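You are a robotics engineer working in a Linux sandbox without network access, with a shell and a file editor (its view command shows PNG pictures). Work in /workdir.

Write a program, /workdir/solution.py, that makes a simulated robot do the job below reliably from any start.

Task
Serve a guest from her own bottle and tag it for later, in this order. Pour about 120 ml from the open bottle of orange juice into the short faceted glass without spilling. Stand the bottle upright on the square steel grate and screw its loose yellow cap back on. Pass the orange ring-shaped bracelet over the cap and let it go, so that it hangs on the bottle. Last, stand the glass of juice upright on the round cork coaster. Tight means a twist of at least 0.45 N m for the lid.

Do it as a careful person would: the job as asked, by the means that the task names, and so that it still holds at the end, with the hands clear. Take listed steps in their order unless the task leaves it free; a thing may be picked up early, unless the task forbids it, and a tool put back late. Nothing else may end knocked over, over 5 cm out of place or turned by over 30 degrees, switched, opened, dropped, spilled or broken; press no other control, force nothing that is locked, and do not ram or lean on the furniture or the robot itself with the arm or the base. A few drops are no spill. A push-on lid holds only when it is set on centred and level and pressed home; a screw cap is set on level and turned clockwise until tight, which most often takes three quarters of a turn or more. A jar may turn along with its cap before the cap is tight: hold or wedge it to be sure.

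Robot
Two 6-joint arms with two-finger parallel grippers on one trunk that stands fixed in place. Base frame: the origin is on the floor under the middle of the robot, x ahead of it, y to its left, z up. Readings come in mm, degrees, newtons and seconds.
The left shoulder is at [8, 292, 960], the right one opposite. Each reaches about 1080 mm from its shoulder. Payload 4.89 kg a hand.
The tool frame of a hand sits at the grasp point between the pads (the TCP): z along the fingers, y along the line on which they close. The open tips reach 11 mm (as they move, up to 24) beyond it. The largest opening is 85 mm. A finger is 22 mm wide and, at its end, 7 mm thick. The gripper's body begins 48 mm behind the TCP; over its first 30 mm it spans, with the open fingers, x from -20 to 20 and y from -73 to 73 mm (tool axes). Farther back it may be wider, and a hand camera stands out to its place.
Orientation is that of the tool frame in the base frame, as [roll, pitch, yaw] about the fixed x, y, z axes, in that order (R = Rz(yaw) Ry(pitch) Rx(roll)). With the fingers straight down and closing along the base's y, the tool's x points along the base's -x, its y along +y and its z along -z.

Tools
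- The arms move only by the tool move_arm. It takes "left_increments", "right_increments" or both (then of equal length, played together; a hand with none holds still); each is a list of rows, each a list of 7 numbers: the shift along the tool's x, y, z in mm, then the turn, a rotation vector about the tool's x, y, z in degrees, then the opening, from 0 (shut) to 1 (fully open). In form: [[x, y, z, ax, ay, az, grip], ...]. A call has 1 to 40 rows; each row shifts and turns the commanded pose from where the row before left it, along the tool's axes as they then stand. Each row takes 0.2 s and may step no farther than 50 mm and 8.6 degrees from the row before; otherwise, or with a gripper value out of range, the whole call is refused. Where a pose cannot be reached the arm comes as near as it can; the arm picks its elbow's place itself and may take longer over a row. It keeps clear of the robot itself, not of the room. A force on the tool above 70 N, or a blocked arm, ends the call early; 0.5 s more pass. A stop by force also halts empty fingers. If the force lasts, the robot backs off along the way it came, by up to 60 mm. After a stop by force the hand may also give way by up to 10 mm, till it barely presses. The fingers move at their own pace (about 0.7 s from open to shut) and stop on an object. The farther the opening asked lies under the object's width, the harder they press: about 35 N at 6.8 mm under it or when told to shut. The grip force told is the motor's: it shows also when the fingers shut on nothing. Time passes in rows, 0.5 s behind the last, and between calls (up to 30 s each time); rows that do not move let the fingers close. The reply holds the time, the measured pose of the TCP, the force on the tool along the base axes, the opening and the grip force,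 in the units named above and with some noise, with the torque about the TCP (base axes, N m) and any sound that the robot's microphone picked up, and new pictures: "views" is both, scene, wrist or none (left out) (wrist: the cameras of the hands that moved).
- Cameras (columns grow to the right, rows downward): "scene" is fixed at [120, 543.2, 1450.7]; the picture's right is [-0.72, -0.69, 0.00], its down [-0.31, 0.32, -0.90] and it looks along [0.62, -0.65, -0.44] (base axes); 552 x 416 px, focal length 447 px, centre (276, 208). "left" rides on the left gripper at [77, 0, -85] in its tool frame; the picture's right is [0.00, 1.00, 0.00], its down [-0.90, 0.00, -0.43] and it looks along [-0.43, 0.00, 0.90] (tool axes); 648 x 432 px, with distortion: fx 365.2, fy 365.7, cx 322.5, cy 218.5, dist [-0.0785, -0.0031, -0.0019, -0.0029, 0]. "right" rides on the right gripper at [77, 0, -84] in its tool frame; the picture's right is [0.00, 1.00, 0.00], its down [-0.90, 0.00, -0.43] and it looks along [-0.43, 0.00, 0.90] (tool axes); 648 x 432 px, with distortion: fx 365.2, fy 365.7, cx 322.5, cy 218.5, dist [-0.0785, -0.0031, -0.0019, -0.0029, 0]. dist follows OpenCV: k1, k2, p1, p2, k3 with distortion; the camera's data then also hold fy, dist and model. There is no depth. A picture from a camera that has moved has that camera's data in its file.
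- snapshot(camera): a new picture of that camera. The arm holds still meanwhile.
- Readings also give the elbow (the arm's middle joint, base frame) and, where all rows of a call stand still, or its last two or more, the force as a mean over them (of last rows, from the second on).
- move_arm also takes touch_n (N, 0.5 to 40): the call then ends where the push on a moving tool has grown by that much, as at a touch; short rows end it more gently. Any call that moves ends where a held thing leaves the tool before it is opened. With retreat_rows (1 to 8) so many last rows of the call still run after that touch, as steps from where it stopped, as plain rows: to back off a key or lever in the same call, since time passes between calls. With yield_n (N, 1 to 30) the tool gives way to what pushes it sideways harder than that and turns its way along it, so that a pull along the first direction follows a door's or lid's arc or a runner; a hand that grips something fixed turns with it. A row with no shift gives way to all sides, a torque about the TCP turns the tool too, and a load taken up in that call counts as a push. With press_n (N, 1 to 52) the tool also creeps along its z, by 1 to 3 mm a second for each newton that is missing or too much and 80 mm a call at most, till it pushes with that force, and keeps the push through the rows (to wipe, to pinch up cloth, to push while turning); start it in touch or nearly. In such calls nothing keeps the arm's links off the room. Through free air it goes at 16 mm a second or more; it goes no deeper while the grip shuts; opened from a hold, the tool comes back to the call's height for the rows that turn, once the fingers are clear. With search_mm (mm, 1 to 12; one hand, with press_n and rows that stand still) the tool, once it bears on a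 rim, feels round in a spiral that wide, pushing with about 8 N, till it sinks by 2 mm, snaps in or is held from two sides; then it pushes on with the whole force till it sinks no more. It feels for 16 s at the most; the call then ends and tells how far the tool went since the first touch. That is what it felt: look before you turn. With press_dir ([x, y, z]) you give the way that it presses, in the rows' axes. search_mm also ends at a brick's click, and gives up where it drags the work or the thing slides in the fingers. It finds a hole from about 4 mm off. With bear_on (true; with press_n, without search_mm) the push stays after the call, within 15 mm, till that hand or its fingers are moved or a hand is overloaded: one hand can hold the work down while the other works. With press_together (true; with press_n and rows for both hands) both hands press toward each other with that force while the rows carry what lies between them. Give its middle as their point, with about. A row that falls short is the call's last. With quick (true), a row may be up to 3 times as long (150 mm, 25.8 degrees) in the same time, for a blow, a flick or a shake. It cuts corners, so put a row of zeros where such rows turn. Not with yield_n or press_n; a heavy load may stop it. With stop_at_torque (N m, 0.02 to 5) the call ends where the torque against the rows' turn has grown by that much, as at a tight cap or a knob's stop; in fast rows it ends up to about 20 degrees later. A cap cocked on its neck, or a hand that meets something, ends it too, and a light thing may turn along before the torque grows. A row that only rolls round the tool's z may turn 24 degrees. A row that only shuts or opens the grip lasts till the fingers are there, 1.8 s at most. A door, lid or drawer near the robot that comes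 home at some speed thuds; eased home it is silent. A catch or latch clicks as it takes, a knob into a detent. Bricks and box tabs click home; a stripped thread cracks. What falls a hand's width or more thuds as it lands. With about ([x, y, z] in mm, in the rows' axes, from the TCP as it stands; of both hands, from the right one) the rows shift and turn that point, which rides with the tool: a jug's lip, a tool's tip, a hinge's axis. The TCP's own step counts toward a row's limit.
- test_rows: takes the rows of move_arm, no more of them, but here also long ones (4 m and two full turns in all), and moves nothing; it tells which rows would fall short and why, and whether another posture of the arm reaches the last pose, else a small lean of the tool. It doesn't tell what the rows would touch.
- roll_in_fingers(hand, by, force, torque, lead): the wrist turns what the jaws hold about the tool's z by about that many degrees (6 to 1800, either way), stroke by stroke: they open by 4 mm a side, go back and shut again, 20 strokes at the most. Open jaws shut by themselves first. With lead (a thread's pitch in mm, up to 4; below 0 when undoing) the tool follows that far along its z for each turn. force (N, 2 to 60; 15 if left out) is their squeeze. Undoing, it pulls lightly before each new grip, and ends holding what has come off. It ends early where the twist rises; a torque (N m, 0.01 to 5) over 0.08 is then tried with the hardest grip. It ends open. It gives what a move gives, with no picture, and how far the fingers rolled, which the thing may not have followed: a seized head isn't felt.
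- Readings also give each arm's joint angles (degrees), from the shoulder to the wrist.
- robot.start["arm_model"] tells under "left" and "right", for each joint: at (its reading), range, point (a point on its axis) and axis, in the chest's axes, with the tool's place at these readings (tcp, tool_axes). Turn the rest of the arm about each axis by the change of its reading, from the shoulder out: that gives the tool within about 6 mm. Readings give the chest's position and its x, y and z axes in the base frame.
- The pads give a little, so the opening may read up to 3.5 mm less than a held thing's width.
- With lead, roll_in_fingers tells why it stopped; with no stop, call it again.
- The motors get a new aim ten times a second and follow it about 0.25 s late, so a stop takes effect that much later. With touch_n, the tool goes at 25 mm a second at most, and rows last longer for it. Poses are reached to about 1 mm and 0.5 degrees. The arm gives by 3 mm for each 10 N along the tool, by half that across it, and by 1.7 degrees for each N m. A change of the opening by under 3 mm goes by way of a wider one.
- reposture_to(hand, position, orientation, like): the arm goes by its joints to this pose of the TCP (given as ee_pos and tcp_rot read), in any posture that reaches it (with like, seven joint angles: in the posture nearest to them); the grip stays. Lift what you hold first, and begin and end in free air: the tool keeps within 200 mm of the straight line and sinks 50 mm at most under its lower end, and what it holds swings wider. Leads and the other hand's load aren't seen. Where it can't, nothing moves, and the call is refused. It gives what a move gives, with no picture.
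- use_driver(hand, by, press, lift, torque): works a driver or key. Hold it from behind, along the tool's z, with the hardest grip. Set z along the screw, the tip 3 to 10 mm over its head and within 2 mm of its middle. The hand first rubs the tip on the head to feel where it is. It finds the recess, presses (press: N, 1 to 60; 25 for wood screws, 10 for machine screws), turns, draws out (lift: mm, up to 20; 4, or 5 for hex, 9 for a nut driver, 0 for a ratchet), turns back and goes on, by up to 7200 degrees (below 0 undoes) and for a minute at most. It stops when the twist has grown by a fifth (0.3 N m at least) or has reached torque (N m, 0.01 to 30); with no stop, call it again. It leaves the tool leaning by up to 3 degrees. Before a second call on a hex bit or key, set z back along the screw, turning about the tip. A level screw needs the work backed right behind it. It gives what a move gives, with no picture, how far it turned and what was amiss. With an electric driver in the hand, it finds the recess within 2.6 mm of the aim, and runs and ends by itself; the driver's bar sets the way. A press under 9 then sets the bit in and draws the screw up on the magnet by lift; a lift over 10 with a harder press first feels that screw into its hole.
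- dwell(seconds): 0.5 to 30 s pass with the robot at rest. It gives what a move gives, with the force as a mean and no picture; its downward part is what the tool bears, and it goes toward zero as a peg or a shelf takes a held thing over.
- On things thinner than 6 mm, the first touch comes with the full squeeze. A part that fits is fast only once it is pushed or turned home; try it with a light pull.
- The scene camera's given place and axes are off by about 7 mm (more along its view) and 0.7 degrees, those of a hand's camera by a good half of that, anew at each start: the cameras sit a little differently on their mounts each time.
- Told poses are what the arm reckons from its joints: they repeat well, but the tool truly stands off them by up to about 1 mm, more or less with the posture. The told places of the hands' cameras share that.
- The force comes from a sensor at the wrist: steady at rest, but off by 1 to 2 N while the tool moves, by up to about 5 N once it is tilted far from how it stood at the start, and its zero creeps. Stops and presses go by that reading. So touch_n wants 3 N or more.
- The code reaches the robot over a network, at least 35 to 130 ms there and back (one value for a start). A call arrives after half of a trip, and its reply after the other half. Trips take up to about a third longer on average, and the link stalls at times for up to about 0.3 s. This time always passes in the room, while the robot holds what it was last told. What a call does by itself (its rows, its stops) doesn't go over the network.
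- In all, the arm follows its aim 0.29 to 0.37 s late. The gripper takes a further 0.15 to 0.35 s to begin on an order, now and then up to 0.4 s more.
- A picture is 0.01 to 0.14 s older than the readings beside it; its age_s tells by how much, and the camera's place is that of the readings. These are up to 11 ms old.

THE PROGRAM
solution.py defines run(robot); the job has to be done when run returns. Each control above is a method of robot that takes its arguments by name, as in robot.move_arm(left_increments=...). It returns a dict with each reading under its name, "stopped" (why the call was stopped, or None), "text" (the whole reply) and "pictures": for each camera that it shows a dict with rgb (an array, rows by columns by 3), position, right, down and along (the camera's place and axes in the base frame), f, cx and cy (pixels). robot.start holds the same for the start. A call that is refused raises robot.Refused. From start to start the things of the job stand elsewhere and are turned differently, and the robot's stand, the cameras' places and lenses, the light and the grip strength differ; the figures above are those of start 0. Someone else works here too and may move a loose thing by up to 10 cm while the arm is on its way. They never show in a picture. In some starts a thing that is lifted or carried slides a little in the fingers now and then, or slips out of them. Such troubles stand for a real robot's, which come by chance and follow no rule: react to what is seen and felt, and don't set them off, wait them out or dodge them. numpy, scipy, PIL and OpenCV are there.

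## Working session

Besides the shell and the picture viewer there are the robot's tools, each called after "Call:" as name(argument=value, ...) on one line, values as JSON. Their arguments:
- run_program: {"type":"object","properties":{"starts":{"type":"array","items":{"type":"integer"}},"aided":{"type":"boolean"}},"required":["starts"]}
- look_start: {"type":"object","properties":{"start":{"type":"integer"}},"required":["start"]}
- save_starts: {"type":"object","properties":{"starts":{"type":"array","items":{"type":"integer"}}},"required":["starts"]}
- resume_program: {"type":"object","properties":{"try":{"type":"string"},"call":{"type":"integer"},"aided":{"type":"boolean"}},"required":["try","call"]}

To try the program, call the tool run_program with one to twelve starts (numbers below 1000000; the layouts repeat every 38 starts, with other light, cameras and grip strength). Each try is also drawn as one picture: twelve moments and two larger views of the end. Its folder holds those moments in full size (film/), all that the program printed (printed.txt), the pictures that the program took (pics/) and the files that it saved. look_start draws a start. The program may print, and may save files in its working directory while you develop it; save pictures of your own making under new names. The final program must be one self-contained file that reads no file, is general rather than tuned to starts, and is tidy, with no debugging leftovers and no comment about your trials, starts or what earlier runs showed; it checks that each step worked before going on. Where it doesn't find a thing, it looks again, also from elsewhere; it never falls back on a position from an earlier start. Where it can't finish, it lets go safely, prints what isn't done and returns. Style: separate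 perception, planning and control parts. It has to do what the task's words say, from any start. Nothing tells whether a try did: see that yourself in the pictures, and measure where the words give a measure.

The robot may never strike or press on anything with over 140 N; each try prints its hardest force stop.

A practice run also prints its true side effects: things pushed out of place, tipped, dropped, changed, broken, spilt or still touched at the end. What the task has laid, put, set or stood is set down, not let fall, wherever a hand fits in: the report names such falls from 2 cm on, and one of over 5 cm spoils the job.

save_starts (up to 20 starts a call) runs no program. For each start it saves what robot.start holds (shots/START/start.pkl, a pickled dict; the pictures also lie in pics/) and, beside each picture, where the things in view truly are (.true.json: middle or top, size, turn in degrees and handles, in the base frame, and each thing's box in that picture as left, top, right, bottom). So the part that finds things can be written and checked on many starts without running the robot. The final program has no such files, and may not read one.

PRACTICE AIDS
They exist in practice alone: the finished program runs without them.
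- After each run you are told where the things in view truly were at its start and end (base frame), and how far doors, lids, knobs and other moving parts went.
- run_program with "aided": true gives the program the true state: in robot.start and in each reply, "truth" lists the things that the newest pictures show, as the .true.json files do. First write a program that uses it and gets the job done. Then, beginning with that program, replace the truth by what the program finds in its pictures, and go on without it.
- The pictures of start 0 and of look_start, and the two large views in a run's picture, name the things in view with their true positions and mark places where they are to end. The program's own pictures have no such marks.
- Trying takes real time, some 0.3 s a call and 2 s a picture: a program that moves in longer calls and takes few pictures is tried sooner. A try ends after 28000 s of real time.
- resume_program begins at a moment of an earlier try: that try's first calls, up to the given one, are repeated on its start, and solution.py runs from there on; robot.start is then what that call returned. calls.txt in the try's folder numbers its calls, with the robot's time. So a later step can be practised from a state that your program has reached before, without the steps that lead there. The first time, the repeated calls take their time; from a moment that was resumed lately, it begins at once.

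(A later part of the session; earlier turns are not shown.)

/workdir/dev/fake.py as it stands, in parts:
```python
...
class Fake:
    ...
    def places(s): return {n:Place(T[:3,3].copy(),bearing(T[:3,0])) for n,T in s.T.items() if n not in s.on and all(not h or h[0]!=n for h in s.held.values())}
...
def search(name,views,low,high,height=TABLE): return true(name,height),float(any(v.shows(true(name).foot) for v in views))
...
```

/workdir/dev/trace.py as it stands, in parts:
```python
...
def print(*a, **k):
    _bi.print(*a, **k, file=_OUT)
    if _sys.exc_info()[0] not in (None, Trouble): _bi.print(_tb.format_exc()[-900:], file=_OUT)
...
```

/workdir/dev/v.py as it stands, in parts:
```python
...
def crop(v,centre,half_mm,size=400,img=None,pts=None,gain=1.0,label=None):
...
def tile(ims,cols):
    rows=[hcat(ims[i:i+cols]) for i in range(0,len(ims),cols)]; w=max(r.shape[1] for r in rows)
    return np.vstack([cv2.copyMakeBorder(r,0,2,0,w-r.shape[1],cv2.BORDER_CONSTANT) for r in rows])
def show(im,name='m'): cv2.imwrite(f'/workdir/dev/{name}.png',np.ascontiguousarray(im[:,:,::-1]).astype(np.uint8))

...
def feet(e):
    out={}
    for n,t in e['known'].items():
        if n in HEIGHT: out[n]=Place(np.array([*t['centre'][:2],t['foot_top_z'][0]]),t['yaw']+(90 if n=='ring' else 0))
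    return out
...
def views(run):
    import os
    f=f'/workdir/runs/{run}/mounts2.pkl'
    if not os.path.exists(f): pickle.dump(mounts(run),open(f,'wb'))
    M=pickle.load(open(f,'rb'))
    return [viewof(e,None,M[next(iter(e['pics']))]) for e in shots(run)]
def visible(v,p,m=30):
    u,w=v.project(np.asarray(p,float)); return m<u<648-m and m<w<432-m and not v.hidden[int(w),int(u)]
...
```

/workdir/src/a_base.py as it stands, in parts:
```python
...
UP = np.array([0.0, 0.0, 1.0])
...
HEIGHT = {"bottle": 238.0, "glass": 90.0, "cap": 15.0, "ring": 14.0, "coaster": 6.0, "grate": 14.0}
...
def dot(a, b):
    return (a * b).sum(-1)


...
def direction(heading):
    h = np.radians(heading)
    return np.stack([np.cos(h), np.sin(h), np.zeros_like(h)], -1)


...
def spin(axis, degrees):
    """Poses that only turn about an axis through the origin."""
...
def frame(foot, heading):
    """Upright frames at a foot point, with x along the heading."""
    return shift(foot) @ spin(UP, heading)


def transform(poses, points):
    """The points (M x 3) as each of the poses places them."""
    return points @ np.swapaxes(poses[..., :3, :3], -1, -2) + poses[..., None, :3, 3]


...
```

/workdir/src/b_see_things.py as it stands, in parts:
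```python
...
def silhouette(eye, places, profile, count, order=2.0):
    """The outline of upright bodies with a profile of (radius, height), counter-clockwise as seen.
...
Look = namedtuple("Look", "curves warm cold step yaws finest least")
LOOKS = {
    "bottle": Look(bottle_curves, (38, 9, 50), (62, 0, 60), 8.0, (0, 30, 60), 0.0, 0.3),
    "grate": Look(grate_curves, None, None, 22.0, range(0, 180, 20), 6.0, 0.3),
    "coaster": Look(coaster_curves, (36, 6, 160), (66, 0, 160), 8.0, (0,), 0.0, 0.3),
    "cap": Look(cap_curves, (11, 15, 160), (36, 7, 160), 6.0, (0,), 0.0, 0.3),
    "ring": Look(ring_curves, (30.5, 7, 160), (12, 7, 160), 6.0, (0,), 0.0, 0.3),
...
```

Call:
run_program(starts=[1018,62,1028,1029,1030,1034,1036,1000,1003,1008,1010,1015], aided=true)

```text
start 1018: the program ran to its end; ended at 344 s after 222 calls; force stops 0; side effects: none; picture: runs/023_start1018/film.png
truly, at the start (base frame, mm): orange juice bottle middle [966.0, -384.0, 1016.0], turned 143.0 degrees; faceted glass middle [1021.0, 109.0, 945.0], turned 52.0 degrees; drip tray grate middle [730.0, -106.0, 907.0], turned -90.0 degrees; guest bracelet middle [566.0, -215.0, 907.0], turned 138.0 degrees; coaster middle [849.0, 223.0, 903.0], turned 59.0 degrees
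truly, at the end (base frame, mm): orange juice bottle middle [728.0, -106.0, 1030.0], turned -155.0 degrees; faceted glass middle [847.0, 222.0, 951.0], turned 46.0 degrees; drip tray grate middle [730.0, -106.0, 907.0], turned -90.0 degrees; guest bracelet middle [728.0, -106.0, 1101.0], turned 172.0 degrees; coaster middle [849.0, 223.0, 903.0], turned 59.0 degrees; lid middle [728.0, -106.0, 1143.0], turned -58.0 degrees
 334 #216 ===== leave juice 120
calls 223 pics 91 wall 3206 cpu 22 sim 344.2

start 62: the program ran to its end; ended at 302 s after 220 calls; force stops 0; side effects: none; picture: runs/023_start62/film.png
truly, at the start (base frame, mm): orange juice bottle middle [992.0, -199.0, 1016.0], turned -137.0 degrees; faceted glass middle [921.0, 43.0, 945.0], turned 145.0 degrees; drip tray grate middle [439.0, 3.0, 907.0], turned 10.0 degrees; guest bracelet middle [653.0, -304.0, 907.0], turned -98.0 degrees; coaster middle [779.0, 314.0, 903.0], turned 1.0 degrees
truly, at the end (base frame, mm): orange juice bottle middle [439.0, 1.0, 1030.0], turned -140.0 degrees; faceted glass middle [780.0, 313.0, 951.0], turned 160.0 degrees; drip tray grate middle [439.0, 3.0, 907.0], turned 10.0 degrees; guest bracelet middle [437.0, -2.0, 1101.0], turned -57.0 degrees; coaster middle [779.0, 314.0, 903.0], turned 1.0 degrees; lid middle [439.0, 1.0, 1143.0], turned 28.0 degrees
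 244 #189 hold ring true-believed [-2.9 -2.4  1.5] tilt 0/0  SLID?
 292 #214 ===== leave juice 124
calls 221 pics 94 wall 3237 cpu 20 sim 301.8

start 1028: the program ran to its end; ended at 320 s after 211 calls; force stops 0; side effects: none; picture: runs/023_start1028/film.png
truly, at the start (base frame, mm): orange juice bottle middle [967.0, -343.0, 1016.0], turned -101.0 degrees; faceted glass middle [946.0, -96.0, 945.0], turned -14.0 degrees; drip tray grate middle [718.0, -157.0, 907.0], turned 162.0 degrees; guest bracelet middle [773.0, -438.0, 907.0], turned 159.0 degrees; coaster middle [632.0, 175.0, 903.0], turned -60.0 degrees
truly, at the end (base frame, mm): orange juice bottle middle [716.0, -156.0, 1030.0], turned -59.0 degrees; faceted glass middle [632.0, 175.0, 951.0], turned -14.0 degrees; drip tray grate middle [718.0, -157.0, 907.0], turned 162.0 degrees; guest bracelet middle [714.0, -156.0, 1102.0], turned -76.0 degrees; coaster middle [633.0, 176.0, 903.0], turned -59.0 degrees; lid middle [716.0, -156.0, 1143.0], turned -22.0 degrees
 285 #194 hold glass true-believed [  0.9  -0.1 -11.8] tilt 1/0  SLID?
 300 #199 hold glass true-believed [ 2.6  1.9 -7.4] tilt 2/0  SLID?
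 310 #205 ===== leave juice 123
calls 212 pics 88 wall 3123 cpu 21 sim 319.5

start 1029: the program ran to its end; ended at 332 s after 219 calls; force stops 0; side effects: none; picture: runs/023_start1029/film.png
truly, at the start (base frame, mm): orange juice bottle middle [931.0, 3.0, 1016.0], turned 41.0 degrees; faceted glass middle [949.0, 161.0, 945.0], turned -78.0 degrees; drip tray grate middle [679.0, 93.0, 907.0], turned -146.0 degrees; guest bracelet middle [806.0, -237.0, 907.0], turned 166.0 degrees; coaster middle [617.0, 334.0, 903.0], turned 119.0 degrees; lid middle [691.0, -50.0, 907.0], turned -90.0 degrees
truly, at the end (base frame, mm): orange juice bottle middle [676.0, 93.0, 1030.0], turned 44.0 degrees; faceted glass middle [619.0, 334.0, 951.0], turned -64.0 degrees; drip tray grate middle [679.0, 93.0, 907.0], turned -146.0 degrees; guest bracelet middle [675.0, 92.0, 1101.0], turned -142.0 degrees; coaster middle [617.0, 334.0, 903.0], turned 119.0 degrees; lid middle [676.0, 93.0, 1143.0], turned -27.0 degrees
 113 #110 hold bottle true-believed [-1.1 -1.4  4.2] tilt 1/0  SLID?
 243 #172 spot r ring off 72.3 err [-1.8 -1.6] MOVED?
 321 #213 ===== leave juice 115
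calls 220 pics 87 wall 2999 cpu 22 sim 331.9

start 1030: the program ran to its end; ended at 345 s after 238 calls; force stops 0; side effects: none; picture: runs/023_start1030/film.png
truly, at the start (base frame, mm): orange juice bottle middle [1000.0, -346.0, 1016.0], turned -162.0 degrees; faceted glass middle [1044.0, 177.0, 945.0], turned -145.0 degrees; drip tray grate middle [777.0, -63.0, 907.0], turned 93.0 degrees; guest bracelet middle [644.0, -259.0, 907.0], turned -107.0 degrees; coaster middle [635.0, 186.0, 903.0], turned 111.0 degrees
truly, at the end (base frame, mm): orange juice bottle middle [777.0, -64.0, 1030.0], turned -138.0 degrees; faceted glass middle [634.0, 187.0, 951.0], turned -150.0 degrees; drip tray grate middle [777.0, -63.0, 907.0], turned 93.0 degrees; guest bracelet middle [771.0, -65.0, 1102.0], turned -97.0 degrees; coaster middle [635.0, 186.0, 903.0], turned 111.0 degrees
 335 #232 ===== leave juice 124
calls 239 pics 96 wall 3188 cpu 22 sim 345.1

start 1034: the program ran to its end; ended at 324 s after 219 calls; force stops 0; side effects: none; picture: runs/023_start1034/film.png
truly, at the start (base frame, mm): orange juice bottle middle [890.0, -80.0, 1016.0], turned -163.0 degrees; faceted glass middle [954.0, 113.0, 945.0], turned -124.0 degrees; drip tray grate middle [543.0, 91.0, 907.0], turned -11.0 degrees; guest bracelet middle [599.0, -66.0, 907.0], turned 169.0 degrees; coaster middle [779.0, 155.0, 903.0], turned 116.0 degrees
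truly, at the end (base frame, mm): orange juice bottle middle [547.0, 92.0, 1030.0], turned -135.0 degrees; faceted glass middle [783.0, 153.0, 951.0], turned -104.0 degrees; drip tray grate middle [543.0, 91.0, 907.0], turned -11.0 degrees; guest bracelet middle [549.0, 91.0, 1102.0], turned 58.0 degrees; coaster middle [779.0, 155.0, 903.0], turned 116.0 degrees; lid middle [547.0, 92.0, 1143.0], turned 18.0 degrees
 314 #213 ===== leave juice 119
calls 220 pics 89 wall 3015 cpu 20 sim 323.7

start 1036: the program ran to its end; ended at 328 s after 215 calls; force stops 0; side effects: none; picture: runs/023_start1036/film.png
truly, at the start (base frame, mm): orange juice bottle middle [758.0, -144.0, 1016.0], turned 57.0 degrees; faceted glass middle [563.0, 254.0, 945.0], turned 94.0 degrees; drip tray grate middle [727.0, 35.0, 907.0], turned 179.0 degrees; guest bracelet middle [578.0, -208.0, 907.0], turned 151.0 degrees; coaster middle [687.0, 196.0, 903.0], turned 102.0 degrees; lid middle [501.0, -100.0, 907.0], turned -90.0 degrees
truly, at the end (base frame, mm): orange juice bottle middle [726.0, 36.0, 1030.0], turned 90.0 degrees; faceted glass middle [690.0, 196.0, 951.0], turned 84.0 degrees; drip tray grate middle [727.0, 35.0, 907.0], turned 179.0 degrees; guest bracelet middle [725.0, 38.0, 1102.0], turned -168.0 degrees; coaster middle [688.0, 196.0, 903.0], turned 102.0 degrees; lid middle [726.0, 36.0, 1143.0], turned 29.0 degrees
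 318 #209 ===== leave juice 126
calls 216 pics 89 wall 3218 cpu 21 sim 327.8

start 1000: the program ran to its end; ended at 365 s after 251 calls; force stops 0; side effects: none; picture: runs/023_start1000/film.png
truly, at the start (base frame, mm): orange juice bottle middle [962.0, -3.0, 1016.0], turned -129.0 degrees; faceted glass middle [967.0, 301.0, 945.0], turned 76.0 degrees; drip tray grate middle [635.0, 161.0, 907.0], turned 115.0 degrees; guest bracelet middle [844.0, -291.0, 907.0], turned 109.0 degrees; coaster middle [972.0, 155.0, 903.0], turned -172.0 degrees
truly, at the end (base frame, mm): orange juice bottle middle [639.0, 156.0, 1030.0], turned -124.0 degrees; faceted glass middle [970.0, 156.0, 951.0], turned 62.0 degrees; drip tray grate middle [635.0, 161.0, 907.0], turned 115.0 degrees; guest bracelet middle [637.0, 157.0, 1100.0], turned 175.0 degrees; coaster middle [972.0, 155.0, 903.0], turned -172.0 degrees; lid middle [639.0, 156.0, 1143.0], turned -83.0 degrees
 77.5:88 77.5:93 77.5:93 77.9:93 102 #95 hold bottle true-believed [-2.9 -4.6  1.6] tilt 78/78  SLID?
 77.9:99 77.9:100 78.3:103 78.3:105 106 #104 hold bottle true-believed [-1.9 -4.7  1. ] tilt 78/78  SLID?
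 78.3:109 78.3:114 78.3:115 78.3:115 110 #113 hold bottle true-believed [-1.9 -4.4  0.8] tilt 78/78  SLID?
 78.7:117 78.7:119 78.7:120 79.1:121 114 #122 hold bottle true-believed [-2.5 -4.9  0.7] tilt 79/79  SLID?
 132 #132 hold bottle true-believed [-3.4  2.4  6.2] tilt 2/1  SLID?
Setback: the right arm was stopped in row 15 (right hand): the held thing left the tool; the commanded pose is now the measured one.
 344 #239 hold glass true-believed [ -1.6   1.  -10. ] tilt 1/0  SLID?
 354 #245 ===== leave juice 129
calls 252 pics 104 wall 3423 cpu 23 sim 364.6

start 1003: the program ran to its end; ended at 318 s after 212 calls; force stops 0; side effects: none; picture: runs/023_start1003/film.png
truly, at the start (base frame, mm): orange juice bottle middle [930.0, -71.0, 1016.0], turned 99.0 degrees; faceted glass middle [862.0, 238.0, 945.0], turned 141.0 degrees; drip tray grate middle [613.0, 186.0, 907.0], turned -17.0 degrees; guest bracelet middle [582.0, -360.0, 907.0], turned 48.0 degrees; coaster middle [445.0, 78.0, 903.0], turned 143.0 degrees
truly, at the end (base frame, mm): orange juice bottle middle [614.0, 188.0, 1030.0], turned 133.0 degrees; faceted glass middle [448.0, 75.0, 951.0], turned 141.0 degrees; drip tray grate middle [613.0, 186.0, 907.0], turned -17.0 degrees; guest bracelet middle [615.0, 188.0, 1101.0], turned 79.0 degrees; coaster middle [445.0, 78.0, 903.0], turned 143.0 degrees; lid middle [614.0, 188.0, 1143.0], turned 25.0 degrees
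 308 #206 ===== leave juice 119
calls 213 pics 88 wall 3109 cpu 19 sim 318.3

start 1008: the program ran to its end; ended at 325 s after 217 calls; force stops 0; side effects: none; picture: runs/023_start1008/film.png
truly, at the start (base frame, mm): orange juice bottle middle [762.0, -181.0, 1016.0], turned -135.0 degrees; faceted glass middle [1031.0, -36.0, 945.0], turned -54.0 degrees; drip tray grate middle [587.0, 54.0, 907.0], turned 146.0 degrees; guest bracelet middle [1038.0, -245.0, 907.0], turned 42.0 degrees; coaster middle [987.0, 212.0, 903.0], turned 78.0 degrees
truly, at the end (base frame, mm): orange juice bottle middle [587.0, 57.0, 1030.0], turned -122.0 degrees; faceted glass middle [987.0, 213.0, 951.0], turned -45.0 degrees; drip tray grate middle [587.0, 54.0, 907.0], turned 146.0 degrees; guest bracelet middle [589.0, 57.0, 1100.0], turned 87.0 degrees; coaster middle [987.0, 212.0, 903.0], turned 78.0 degrees; lid middle [587.0, 57.0, 1143.0], turned 23.0 degrees
 312 #211 ===== leave juice 119
calls 218 pics 88 wall 3022 cpu 20 sim 324.7

start 1010: the program ran to its end; ended at 319 s after 212 calls; force stops 0; side effects: none; picture: runs/023_start1010/film.png
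truly, at the start (base frame, mm): orange juice bottle middle [993.0, -31.0, 1016.0], turned -80.0 degrees; faceted glass middle [1051.0, -154.0, 945.0], turned -129.0 degrees; drip tray grate middle [565.0, -260.0, 907.0], turned 68.0 degrees; guest bracelet middle [838.0, -430.0, 907.0], turned 83.0 degrees; coaster middle [556.0, 134.0, 903.0], turned -68.0 degrees
truly, at the end (base frame, mm): orange juice bottle middle [561.0, -262.0, 1030.0], turned -84.0 degrees; faceted glass middle [555.0, 133.0, 951.0], turned -93.0 degrees; drip tray grate middle [565.0, -260.0, 907.0], turned 68.0 degrees; guest bracelet middle [562.0, -261.0, 1100.0], turned 126.0 degrees; coaster middle [556.0, 134.0, 903.0], turned -68.0 degrees; lid middle [561.0, -262.0, 1143.0], turned -132.0 degrees
 309 #206 ===== leave juice 115
calls 213 pics 88 wall 3019 cpu 21 sim 319.3

start 1015: the program ran to its end; ended at 457 s after 317 calls; force stops 0; side effects: none; picture: runs/023_start1015/film.png
truly, at the start (base frame, mm): orange juice bottle middle [1016.0, -121.0, 1016.0], turned 79.0 degrees; faceted glass middle [896.0, 123.0, 945.0], turned -4.0 degrees; drip tray grate middle [593.0, 126.0, 907.0], turned 165.0 degrees; guest bracelet middle [536.0, -380.0, 907.0], turned 104.0 degrees; coaster middle [775.0, 290.0, 903.0], turned -177.0 degrees
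truly, at the end (base frame, mm): orange juice bottle middle [593.0, 130.0, 1030.0], turned 133.0 degrees; faceted glass middle [896.0, 123.0, 945.0], turned -4.0 degrees; drip tray grate middle [593.0, 126.0, 907.0], turned 165.0 degrees; guest bracelet middle [536.0, -380.0, 907.0], turned 104.0 degrees; coaster middle [775.0, 290.0, 903.0], turned -177.0 degrees
 440 #306 spot l cap off inf err [2.1 1. ] TILT 90 MOVED?
 447 #311 found cap [ 537.4 -138.2  900. ] err [ 3.4 -0.2] TILT 90
Setback: the cap could not be taken.
 447 #311 ===== leave juice 124
Not done: set the cap on.
Not done: screw the cap tight.
Not done: hang the bracelet on the bottle.
Not done: stand the glass on the coaster.
calls 318 pics 127 wall 3473 cpu 41 sim 457.2
```

```bash
cd /workdir && grep -v "^ *[0-9.]*:[0-9]" runs/023_start1015/trace.txt | sed -n '/set_cap_on/,$p' | cut -c1-170 | head -70; echo; sed -n '/===== pour/,/set_cap_on/p' runs/023_start1000/trace.txt | cut -c1-200
```

```text
 146 #128 ===== set_cap_on juice 124
 159 #133 spot r cap off 2.2 err [ 0.3 -0.5] 
 163 #136 spot r cap off 0.3 err [ 0.  -0.3] 
 168 #139 seized cap right dip 75 width 40.2 force 39.7
 170 #141 hold cap true-believed [-0.7 -0.1  0.2] tilt 0/0  
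upside down? False [606.0, -100.0, 941.0, 0]
Setback: the right arm was stopped in row 11 (right hand): the held thing left the tool; the commanded pose is now the measured one.
 234 #176 found cap [ 542.  -138.9  900. ] err [ 8.  -0.9] TILT 90
 234 #176 ===== set_cap_on juice 124
 247 #180 spot l cap off inf err [ 8.  -0.9] TILT 90 MOVED?
 254 #185 found cap [ 536.3 -137.   900. ] err [2.3 1. ] TILT 90
 259 #188 spot l cap off 4.3 err [-1.9 -0. ] TILT 90 
 263 #191 spot l cap off inf err [-1.9 -0. ] TILT 90 MOVED?
 270 #196 found cap [ 537.3 -136.9  900. ] err [3.3 1.1] TILT 90
 276 #199 spot l cap off inf err [3.3 1.1] TILT 90 MOVED?
 282 #204 found cap [ 535.9 -136.4  900. ] err [1.9 1.6] TILT 90
 288 #207 spot l cap off inf err [1.9 1.6] TILT 90 MOVED?
 295 #212 found cap [ 537.1 -139.   900. ] err [ 3.1 -1. ] TILT 90
 301 #216 spot l cap off inf err [ 3.1 -1. ] TILT 90 MOVED?
 308 #221 found cap [ 536.8 -137.4  900. ] err [2.8 0.6] TILT 90
Setback: the cap could not be taken.
 314 #224 ===== set_cap_on juice 124
 319 #227 spot l cap off 9.0 err [8.7 7.4] TILT 90 
 321 #229 spot l cap off inf err [8.7 7.4] TILT 90 MOVED?
 329 #234 found cap [ 535.9 -136.9  900. ] err [1.9 1.1] TILT 90
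 334 #237 spot l cap off inf err [1.9 1.1] TILT 90 MOVED?
 341 #242 found cap [ 536.1 -136.7  900. ] err [2.1 1.3] TILT 90
 346 #245 spot l cap off 10.5 err [8.7 9.4] TILT 90 
 349 #247 spot l cap off inf err [8.7 9.4] TILT 90 MOVED?
 356 #252 found cap [ 537.4 -139.2  900. ] err [ 3.4 -1.2] TILT 90
 362 #255 spot l cap off inf err [ 3.4 -1.2] TILT 90 MOVED?
 369 #260 found cap [ 536.8 -137.2  900. ] err [2.8 0.8] TILT 90
 374 #263 spot l cap off inf err [2.8 0.8] TILT 90 MOVED?
 381 #268 found cap [ 536.1 -137.1  900. ] err [2.1 0.9] TILT 90
Setback: the cap could not be taken.
 386 #271 ===== set_cap_on juice 124
 391 #274 spot l cap off inf err [2.1 0.9] TILT 90 MOVED?
 398 #279 found cap [ 536.1 -137.   900. ] err [2.1 1. ] TILT 90
 404 #282 spot l cap off inf err [2.1 1. ] TILT 90 MOVED?
 410 #287 found cap [ 536.8 -138.7  900. ] err [ 2.8 -0.7] TILT 90
 416 #290 spot l cap off inf err [ 2.8 -0.7] TILT 90 MOVED?
 423 #295 found cap [ 537.1 -137.1  900. ] err [3.1 0.9] TILT 90
 428 #298 spot l cap off inf err [3.1 0.9] TILT 90 MOVED?
 435 #303 found cap [ 536.1 -137.   900. ] err [2.1 1. ] TILT 90
 440 #306 spot l cap off inf err [2.1 1. ] TILT 90 MOVED?
 447 #311 found cap [ 537.4 -138.2  900. ] err [ 3.4 -0.2] TILT 90
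Setback: the cap could not be taken.
 447 #311 ===== leave juice 124
Not done: set the cap on.
Not done: screw the cap tight.
Not done: hang the bracelet on the bottle.
Not done: stand the glass on the coaster.
calls 318 pics 127 wall 3473 cpu 41 sim 457.2

  37 #23 ===== pour juice 0
  49 #25 spot l bottle off 1.8 err [ 2.6 -1.6] yaw 6 
  52 #27 spot l bottle off 1.7 err [ 4.2 -2.3] yaw 6 
  59 #30 seized bottle left dip -0 width 73.6 force 25.7
  61 #32 hold bottle true-believed [-1.8  1.4 -0.5] tilt 0/0  
  64 #34 spot r glass off 1.4 err [-2.3 -1.2] 
  70 #36 hold bottle true-believed [-2.7 -1.4  3.2] tilt 2/0  SLID?
  73 #38 spot r glass off 4.3 err [ 1.9 -1.6] 
 60.0:0  77 #41 hold bottle true-believed [-2.5 -3.9  2.8] tilt 60/60  SLID?
 63.0:0 66.0:0 69.0:0 70.0:0  80 #50 hold bottle true-believed [-2.2 -4.9  2.1] tilt 70/70  SLID?
 71.0:0 72.0:0 73.0:0 74.0:0  85 #59 hold bottle true-believed [-2.6 -4.4  1.3] tilt 74/74  SLID?
 75.0:16 75.5:28 75.5:35 75.5:41  89 #68 hold bottle true-believed [-2.2 -4.7  1.5] tilt 75/76  SLID?
 75.5:46 76.0:49 76.5:52 77.0:61  93 #77 hold bottle true-believed [-2.4 -5.2  1.2] tilt 77/77  SLID?
 77.5:68 77.5:80 77.5:79 77.5:87  97 #86 hold bottle true-believed [-2.4 -5.1  1. ] tilt 78/78  SLID?
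 77.5:88 77.5:93 77.5:93 77.9:93 102 #95 hold bottle true-believed [-2.9 -4.6  1.6] tilt 78/78  SLID?
 77.9:99 77.9:100 78.3:103 78.3:105 106 #104 hold bottle true-believed [-1.9 -4.7  1. ] tilt 78/78  SLID?
 78.3:109 78.3:114 78.3:115 78.3:115 110 #113 hold bottle true-believed [-1.9 -4.4  0.8] tilt 78/78  SLID?
 78.7:117 78.7:119 78.7:120 79.1:121 114 #122 hold bottle true-believed [-2.5 -4.9  0.7] tilt 79/79  SLID?
 79.1:131
 124 #128 ===== stand_bottle juice 129
 126 #130 spot r grate off 2.9 err [ 3.9 -2.6] 
 132 #132 hold bottle true-believed [-3.4  2.4  6.2] tilt 2/1  SLID?
same? grate True seen 0.55 corr 0.82 
same? grate True seen 0.43 corr 0.83 
 142 #138 spot l bottle off 2.6 err [0.9 0.3] yaw 4 
 142 #138 ===== set_cap_on juice 129
```

View /workdir/runs/023_start1015/film.png

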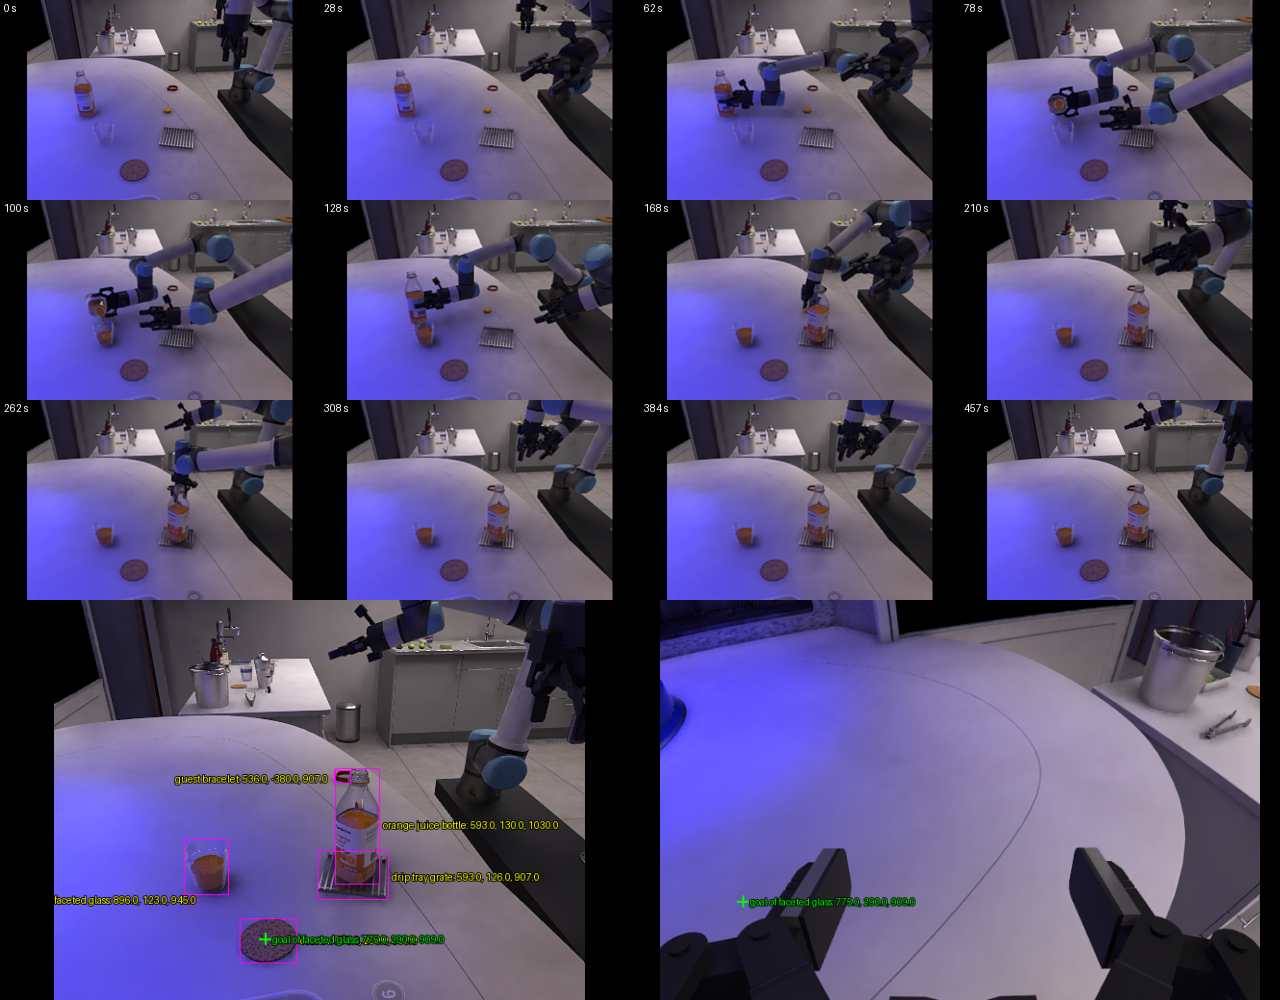

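```bash
cd /workdir && cat > dev/t73.py <<'E'
exec(open('/workdir/dev/v.py').read())
WIDTH = {"cap": 41.0, "ring": 64.0}
def wheel_look(name):
    radius, half = WIDTH[name] / 2, HEIGHT[name] / 2
    def curves(eye, places):
        facing = np.where(dot(eye - places[:, :3], direction(places[:, 3])) > 0, 90.0, -90.0)
        poses = frame(places[:, :3] + radius * UP, places[:, 3]) @ spin((0, 1, 0), facing)
        eyes = transform(np.linalg.inv(poses), eye[None])[:, 0]
        return [transform(poses, part) for part in silhouette(eyes, 0 * places, [(radius, -half), (radius, half)], 14)]
    return Look(curves, (4, 1.9 * radius, 160), (2 * radius, radius, 160), 6.0, range(0, 180, 30), 0.0, 0.3)
if __name__=='__main__':
    ims=[]; V=[v for v in views('023_start1015') if 143<v.e['n']<215]; c=np.array([534,-138,900.])
    for v in V:
        if not visible(v,c+20*UP): continue
        w,s=search(wheel_look('cap'),[v],c[:2]-40,c[:2]+40); p,f=search(LOOKS['cap'],[v],c[:2]-40,c[:2]+40)
        print(v.e['n'],v.side,'dist %.0f wheel %.2f'%(np.linalg.norm(v.eye-c),s),w.foot[:2]-c[:2],'yaw %.0f flat %.2f'%(w.yaw%180,f))
        pts=np.concatenate(wheel_look('cap').curves(v.eye,np.array([[*w.foot,w.yaw]])),1)
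        ims.append(crop(v,c+20*UP,45,200,pts=pts,label=v.e['n'],gain=1.3))
    show(tile(ims[:18],6)); print(V[-1].e['known']['cap'])
E
python dev/t73.py
```

```text
147 right dist 439 wheel 0.67 [4.25 0.01] yaw 4 flat 0.51
149 left dist 450 wheel 0.73 [-2.46  0.46] yaw 10 flat 0.33
156 left dist 520 wheel 0.71 [2.15 5.3 ] yaw 11 flat 0.43
167 right dist 511 wheel 0.68 [ 3.82 -3.44] yaw 10 flat 0.49
169 right dist 428 wheel 0.66 [ 2.21 -1.69] yaw 5 flat 0.39
180 left dist 195 wheel 0.69 [0.74 0.11] yaw 7 flat 0.31
183 left dist 432 wheel 0.72 [2.69 0.61] yaw 9 flat 0.37
185 right dist 442 wheel 0.67 [-1.06 -1.69] yaw 1 flat 0.49
188 left dist 198 wheel 0.68 [0.95 0.46] yaw 7 flat 0.30
191 left dist 162 wheel 0.64 [0.52 0.54] yaw 9 flat 0.25
194 left dist 436 wheel 0.72 [3.26 0.46] yaw 10 flat 0.34
196 right dist 444 wheel 0.66 [-1.62 -0.1 ] yaw 5 flat 0.52
199 left dist 197 wheel 0.69 [ 0.74 -0.1 ] yaw 7 flat 0.29
202 left dist 435 wheel 0.71 [1.79 0.95] yaw 10 flat 0.36
204 right dist 441 wheel 0.66 [-1.41  0.11] yaw 6 flat 0.54
207 left dist 197 wheel 0.69 [0.95 0.11] yaw 7 flat 0.27
210 left dist 436 wheel 0.72 [2.34 1.1 ] yaw 10 flat 0.37
212 right dist 443 wheel 0.66 [-1.62 -0.59] yaw 5 flat 0.54
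{'name': 'lid', 'centre': [534.0, -138.0, 920.0], 'size': [41.0, 41.0, 15.0], 'yaw': -85.0, 'tilt': 90, 'foot_top_z': [892.0, 949.0]}
```

View /workdir/dev/m.png

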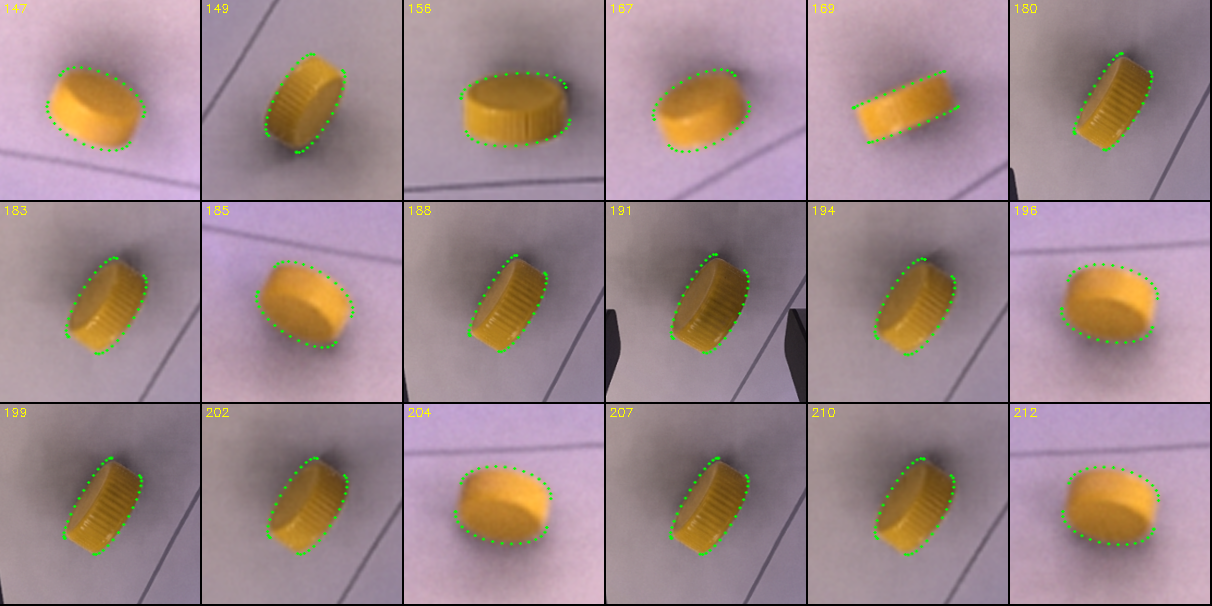

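```bash
cd /workdir && cat > dev/t74.py <<'E'
__name__='x'; exec(open('/workdir/dev/t73.py').read())
import os
rng=np.random.default_rng(0); out={}
for d in sorted(glob.glob('/workdir/runs/023_start*')+glob.glob('/workdir/runs/018_start6[1-7]')):
    run=d.split('/')[-1]; V=views(run); V=[v for v in V[:8]]; F=feet(V[-1].e)
    for name in ('cap','ring'):
        c=F[name].foot; S=[v for v in V if visible(v,c+7*UP) and np.linalg.norm(v.eye-c)<620]
        for k in (1,2,2):
            if len(S)<k: continue
            vs=[S[i] for i in rng.choice(len(S),k,replace=False)]
            w,s=search(wheel_look(name),vs,c[:2]-60,c[:2]+60); p,f=search(LOOKS[name],vs,c[:2]-40,c[:2]+40)
            out.setdefault((name,k),[]).append((s,f,s/f))
    _LOGS.clear()
for k,v in out.items(): v=np.array(v); print(k,len(v),'wheel',np.quantile(v[:,0],[.5,.9,1]),'flat',np.quantile(v[:,1],[0,.1,.5]),'ratio',np.sort(v[:,2])[-5:])
V=[v for v in views('023_start1015') if v.e['n'] in (147,149)]; t=time.time()
print(search(wheel_look('cap'),V,(380,-560),(1200,600)),time.time()-t, search(LOOKS['cap'],V,(380,-560),(1200,600)))
E
python dev/t74.py
```

```text
('cap', 1) 18 wheel [0.59  0.688 0.708] flat [0.48  0.612 0.668] ratio [1.051 1.073 1.075 1.111 1.131]
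('cap', 2) 36 wheel [0.292 0.342 0.362] flat [0.304 0.336 0.409] ratio [0.896 0.931 0.964 0.97  0.985]
('ring', 1) 18 wheel [0.573 0.635 0.669] flat [0.552 0.659 0.68 ] ratio [0.92  0.922 0.965 0.99  1.008]
('ring', 2) 26 wheel [0.221 0.364 0.39 ] flat [0.263 0.358 0.441] ratio [0.917 1.017 1.017 1.103 1.103]
(Place(foot=array([ 532.5 , -137.97,  900.  ]), yaw=np.float64(10.6)), np.float64(0.3375679651896159)) 2.303588390350342 (Place(foot=array([972.67, 181.08, 900.  ]), yaw=np.float64(0.0)), np.float64(0.20073255896568298))
```

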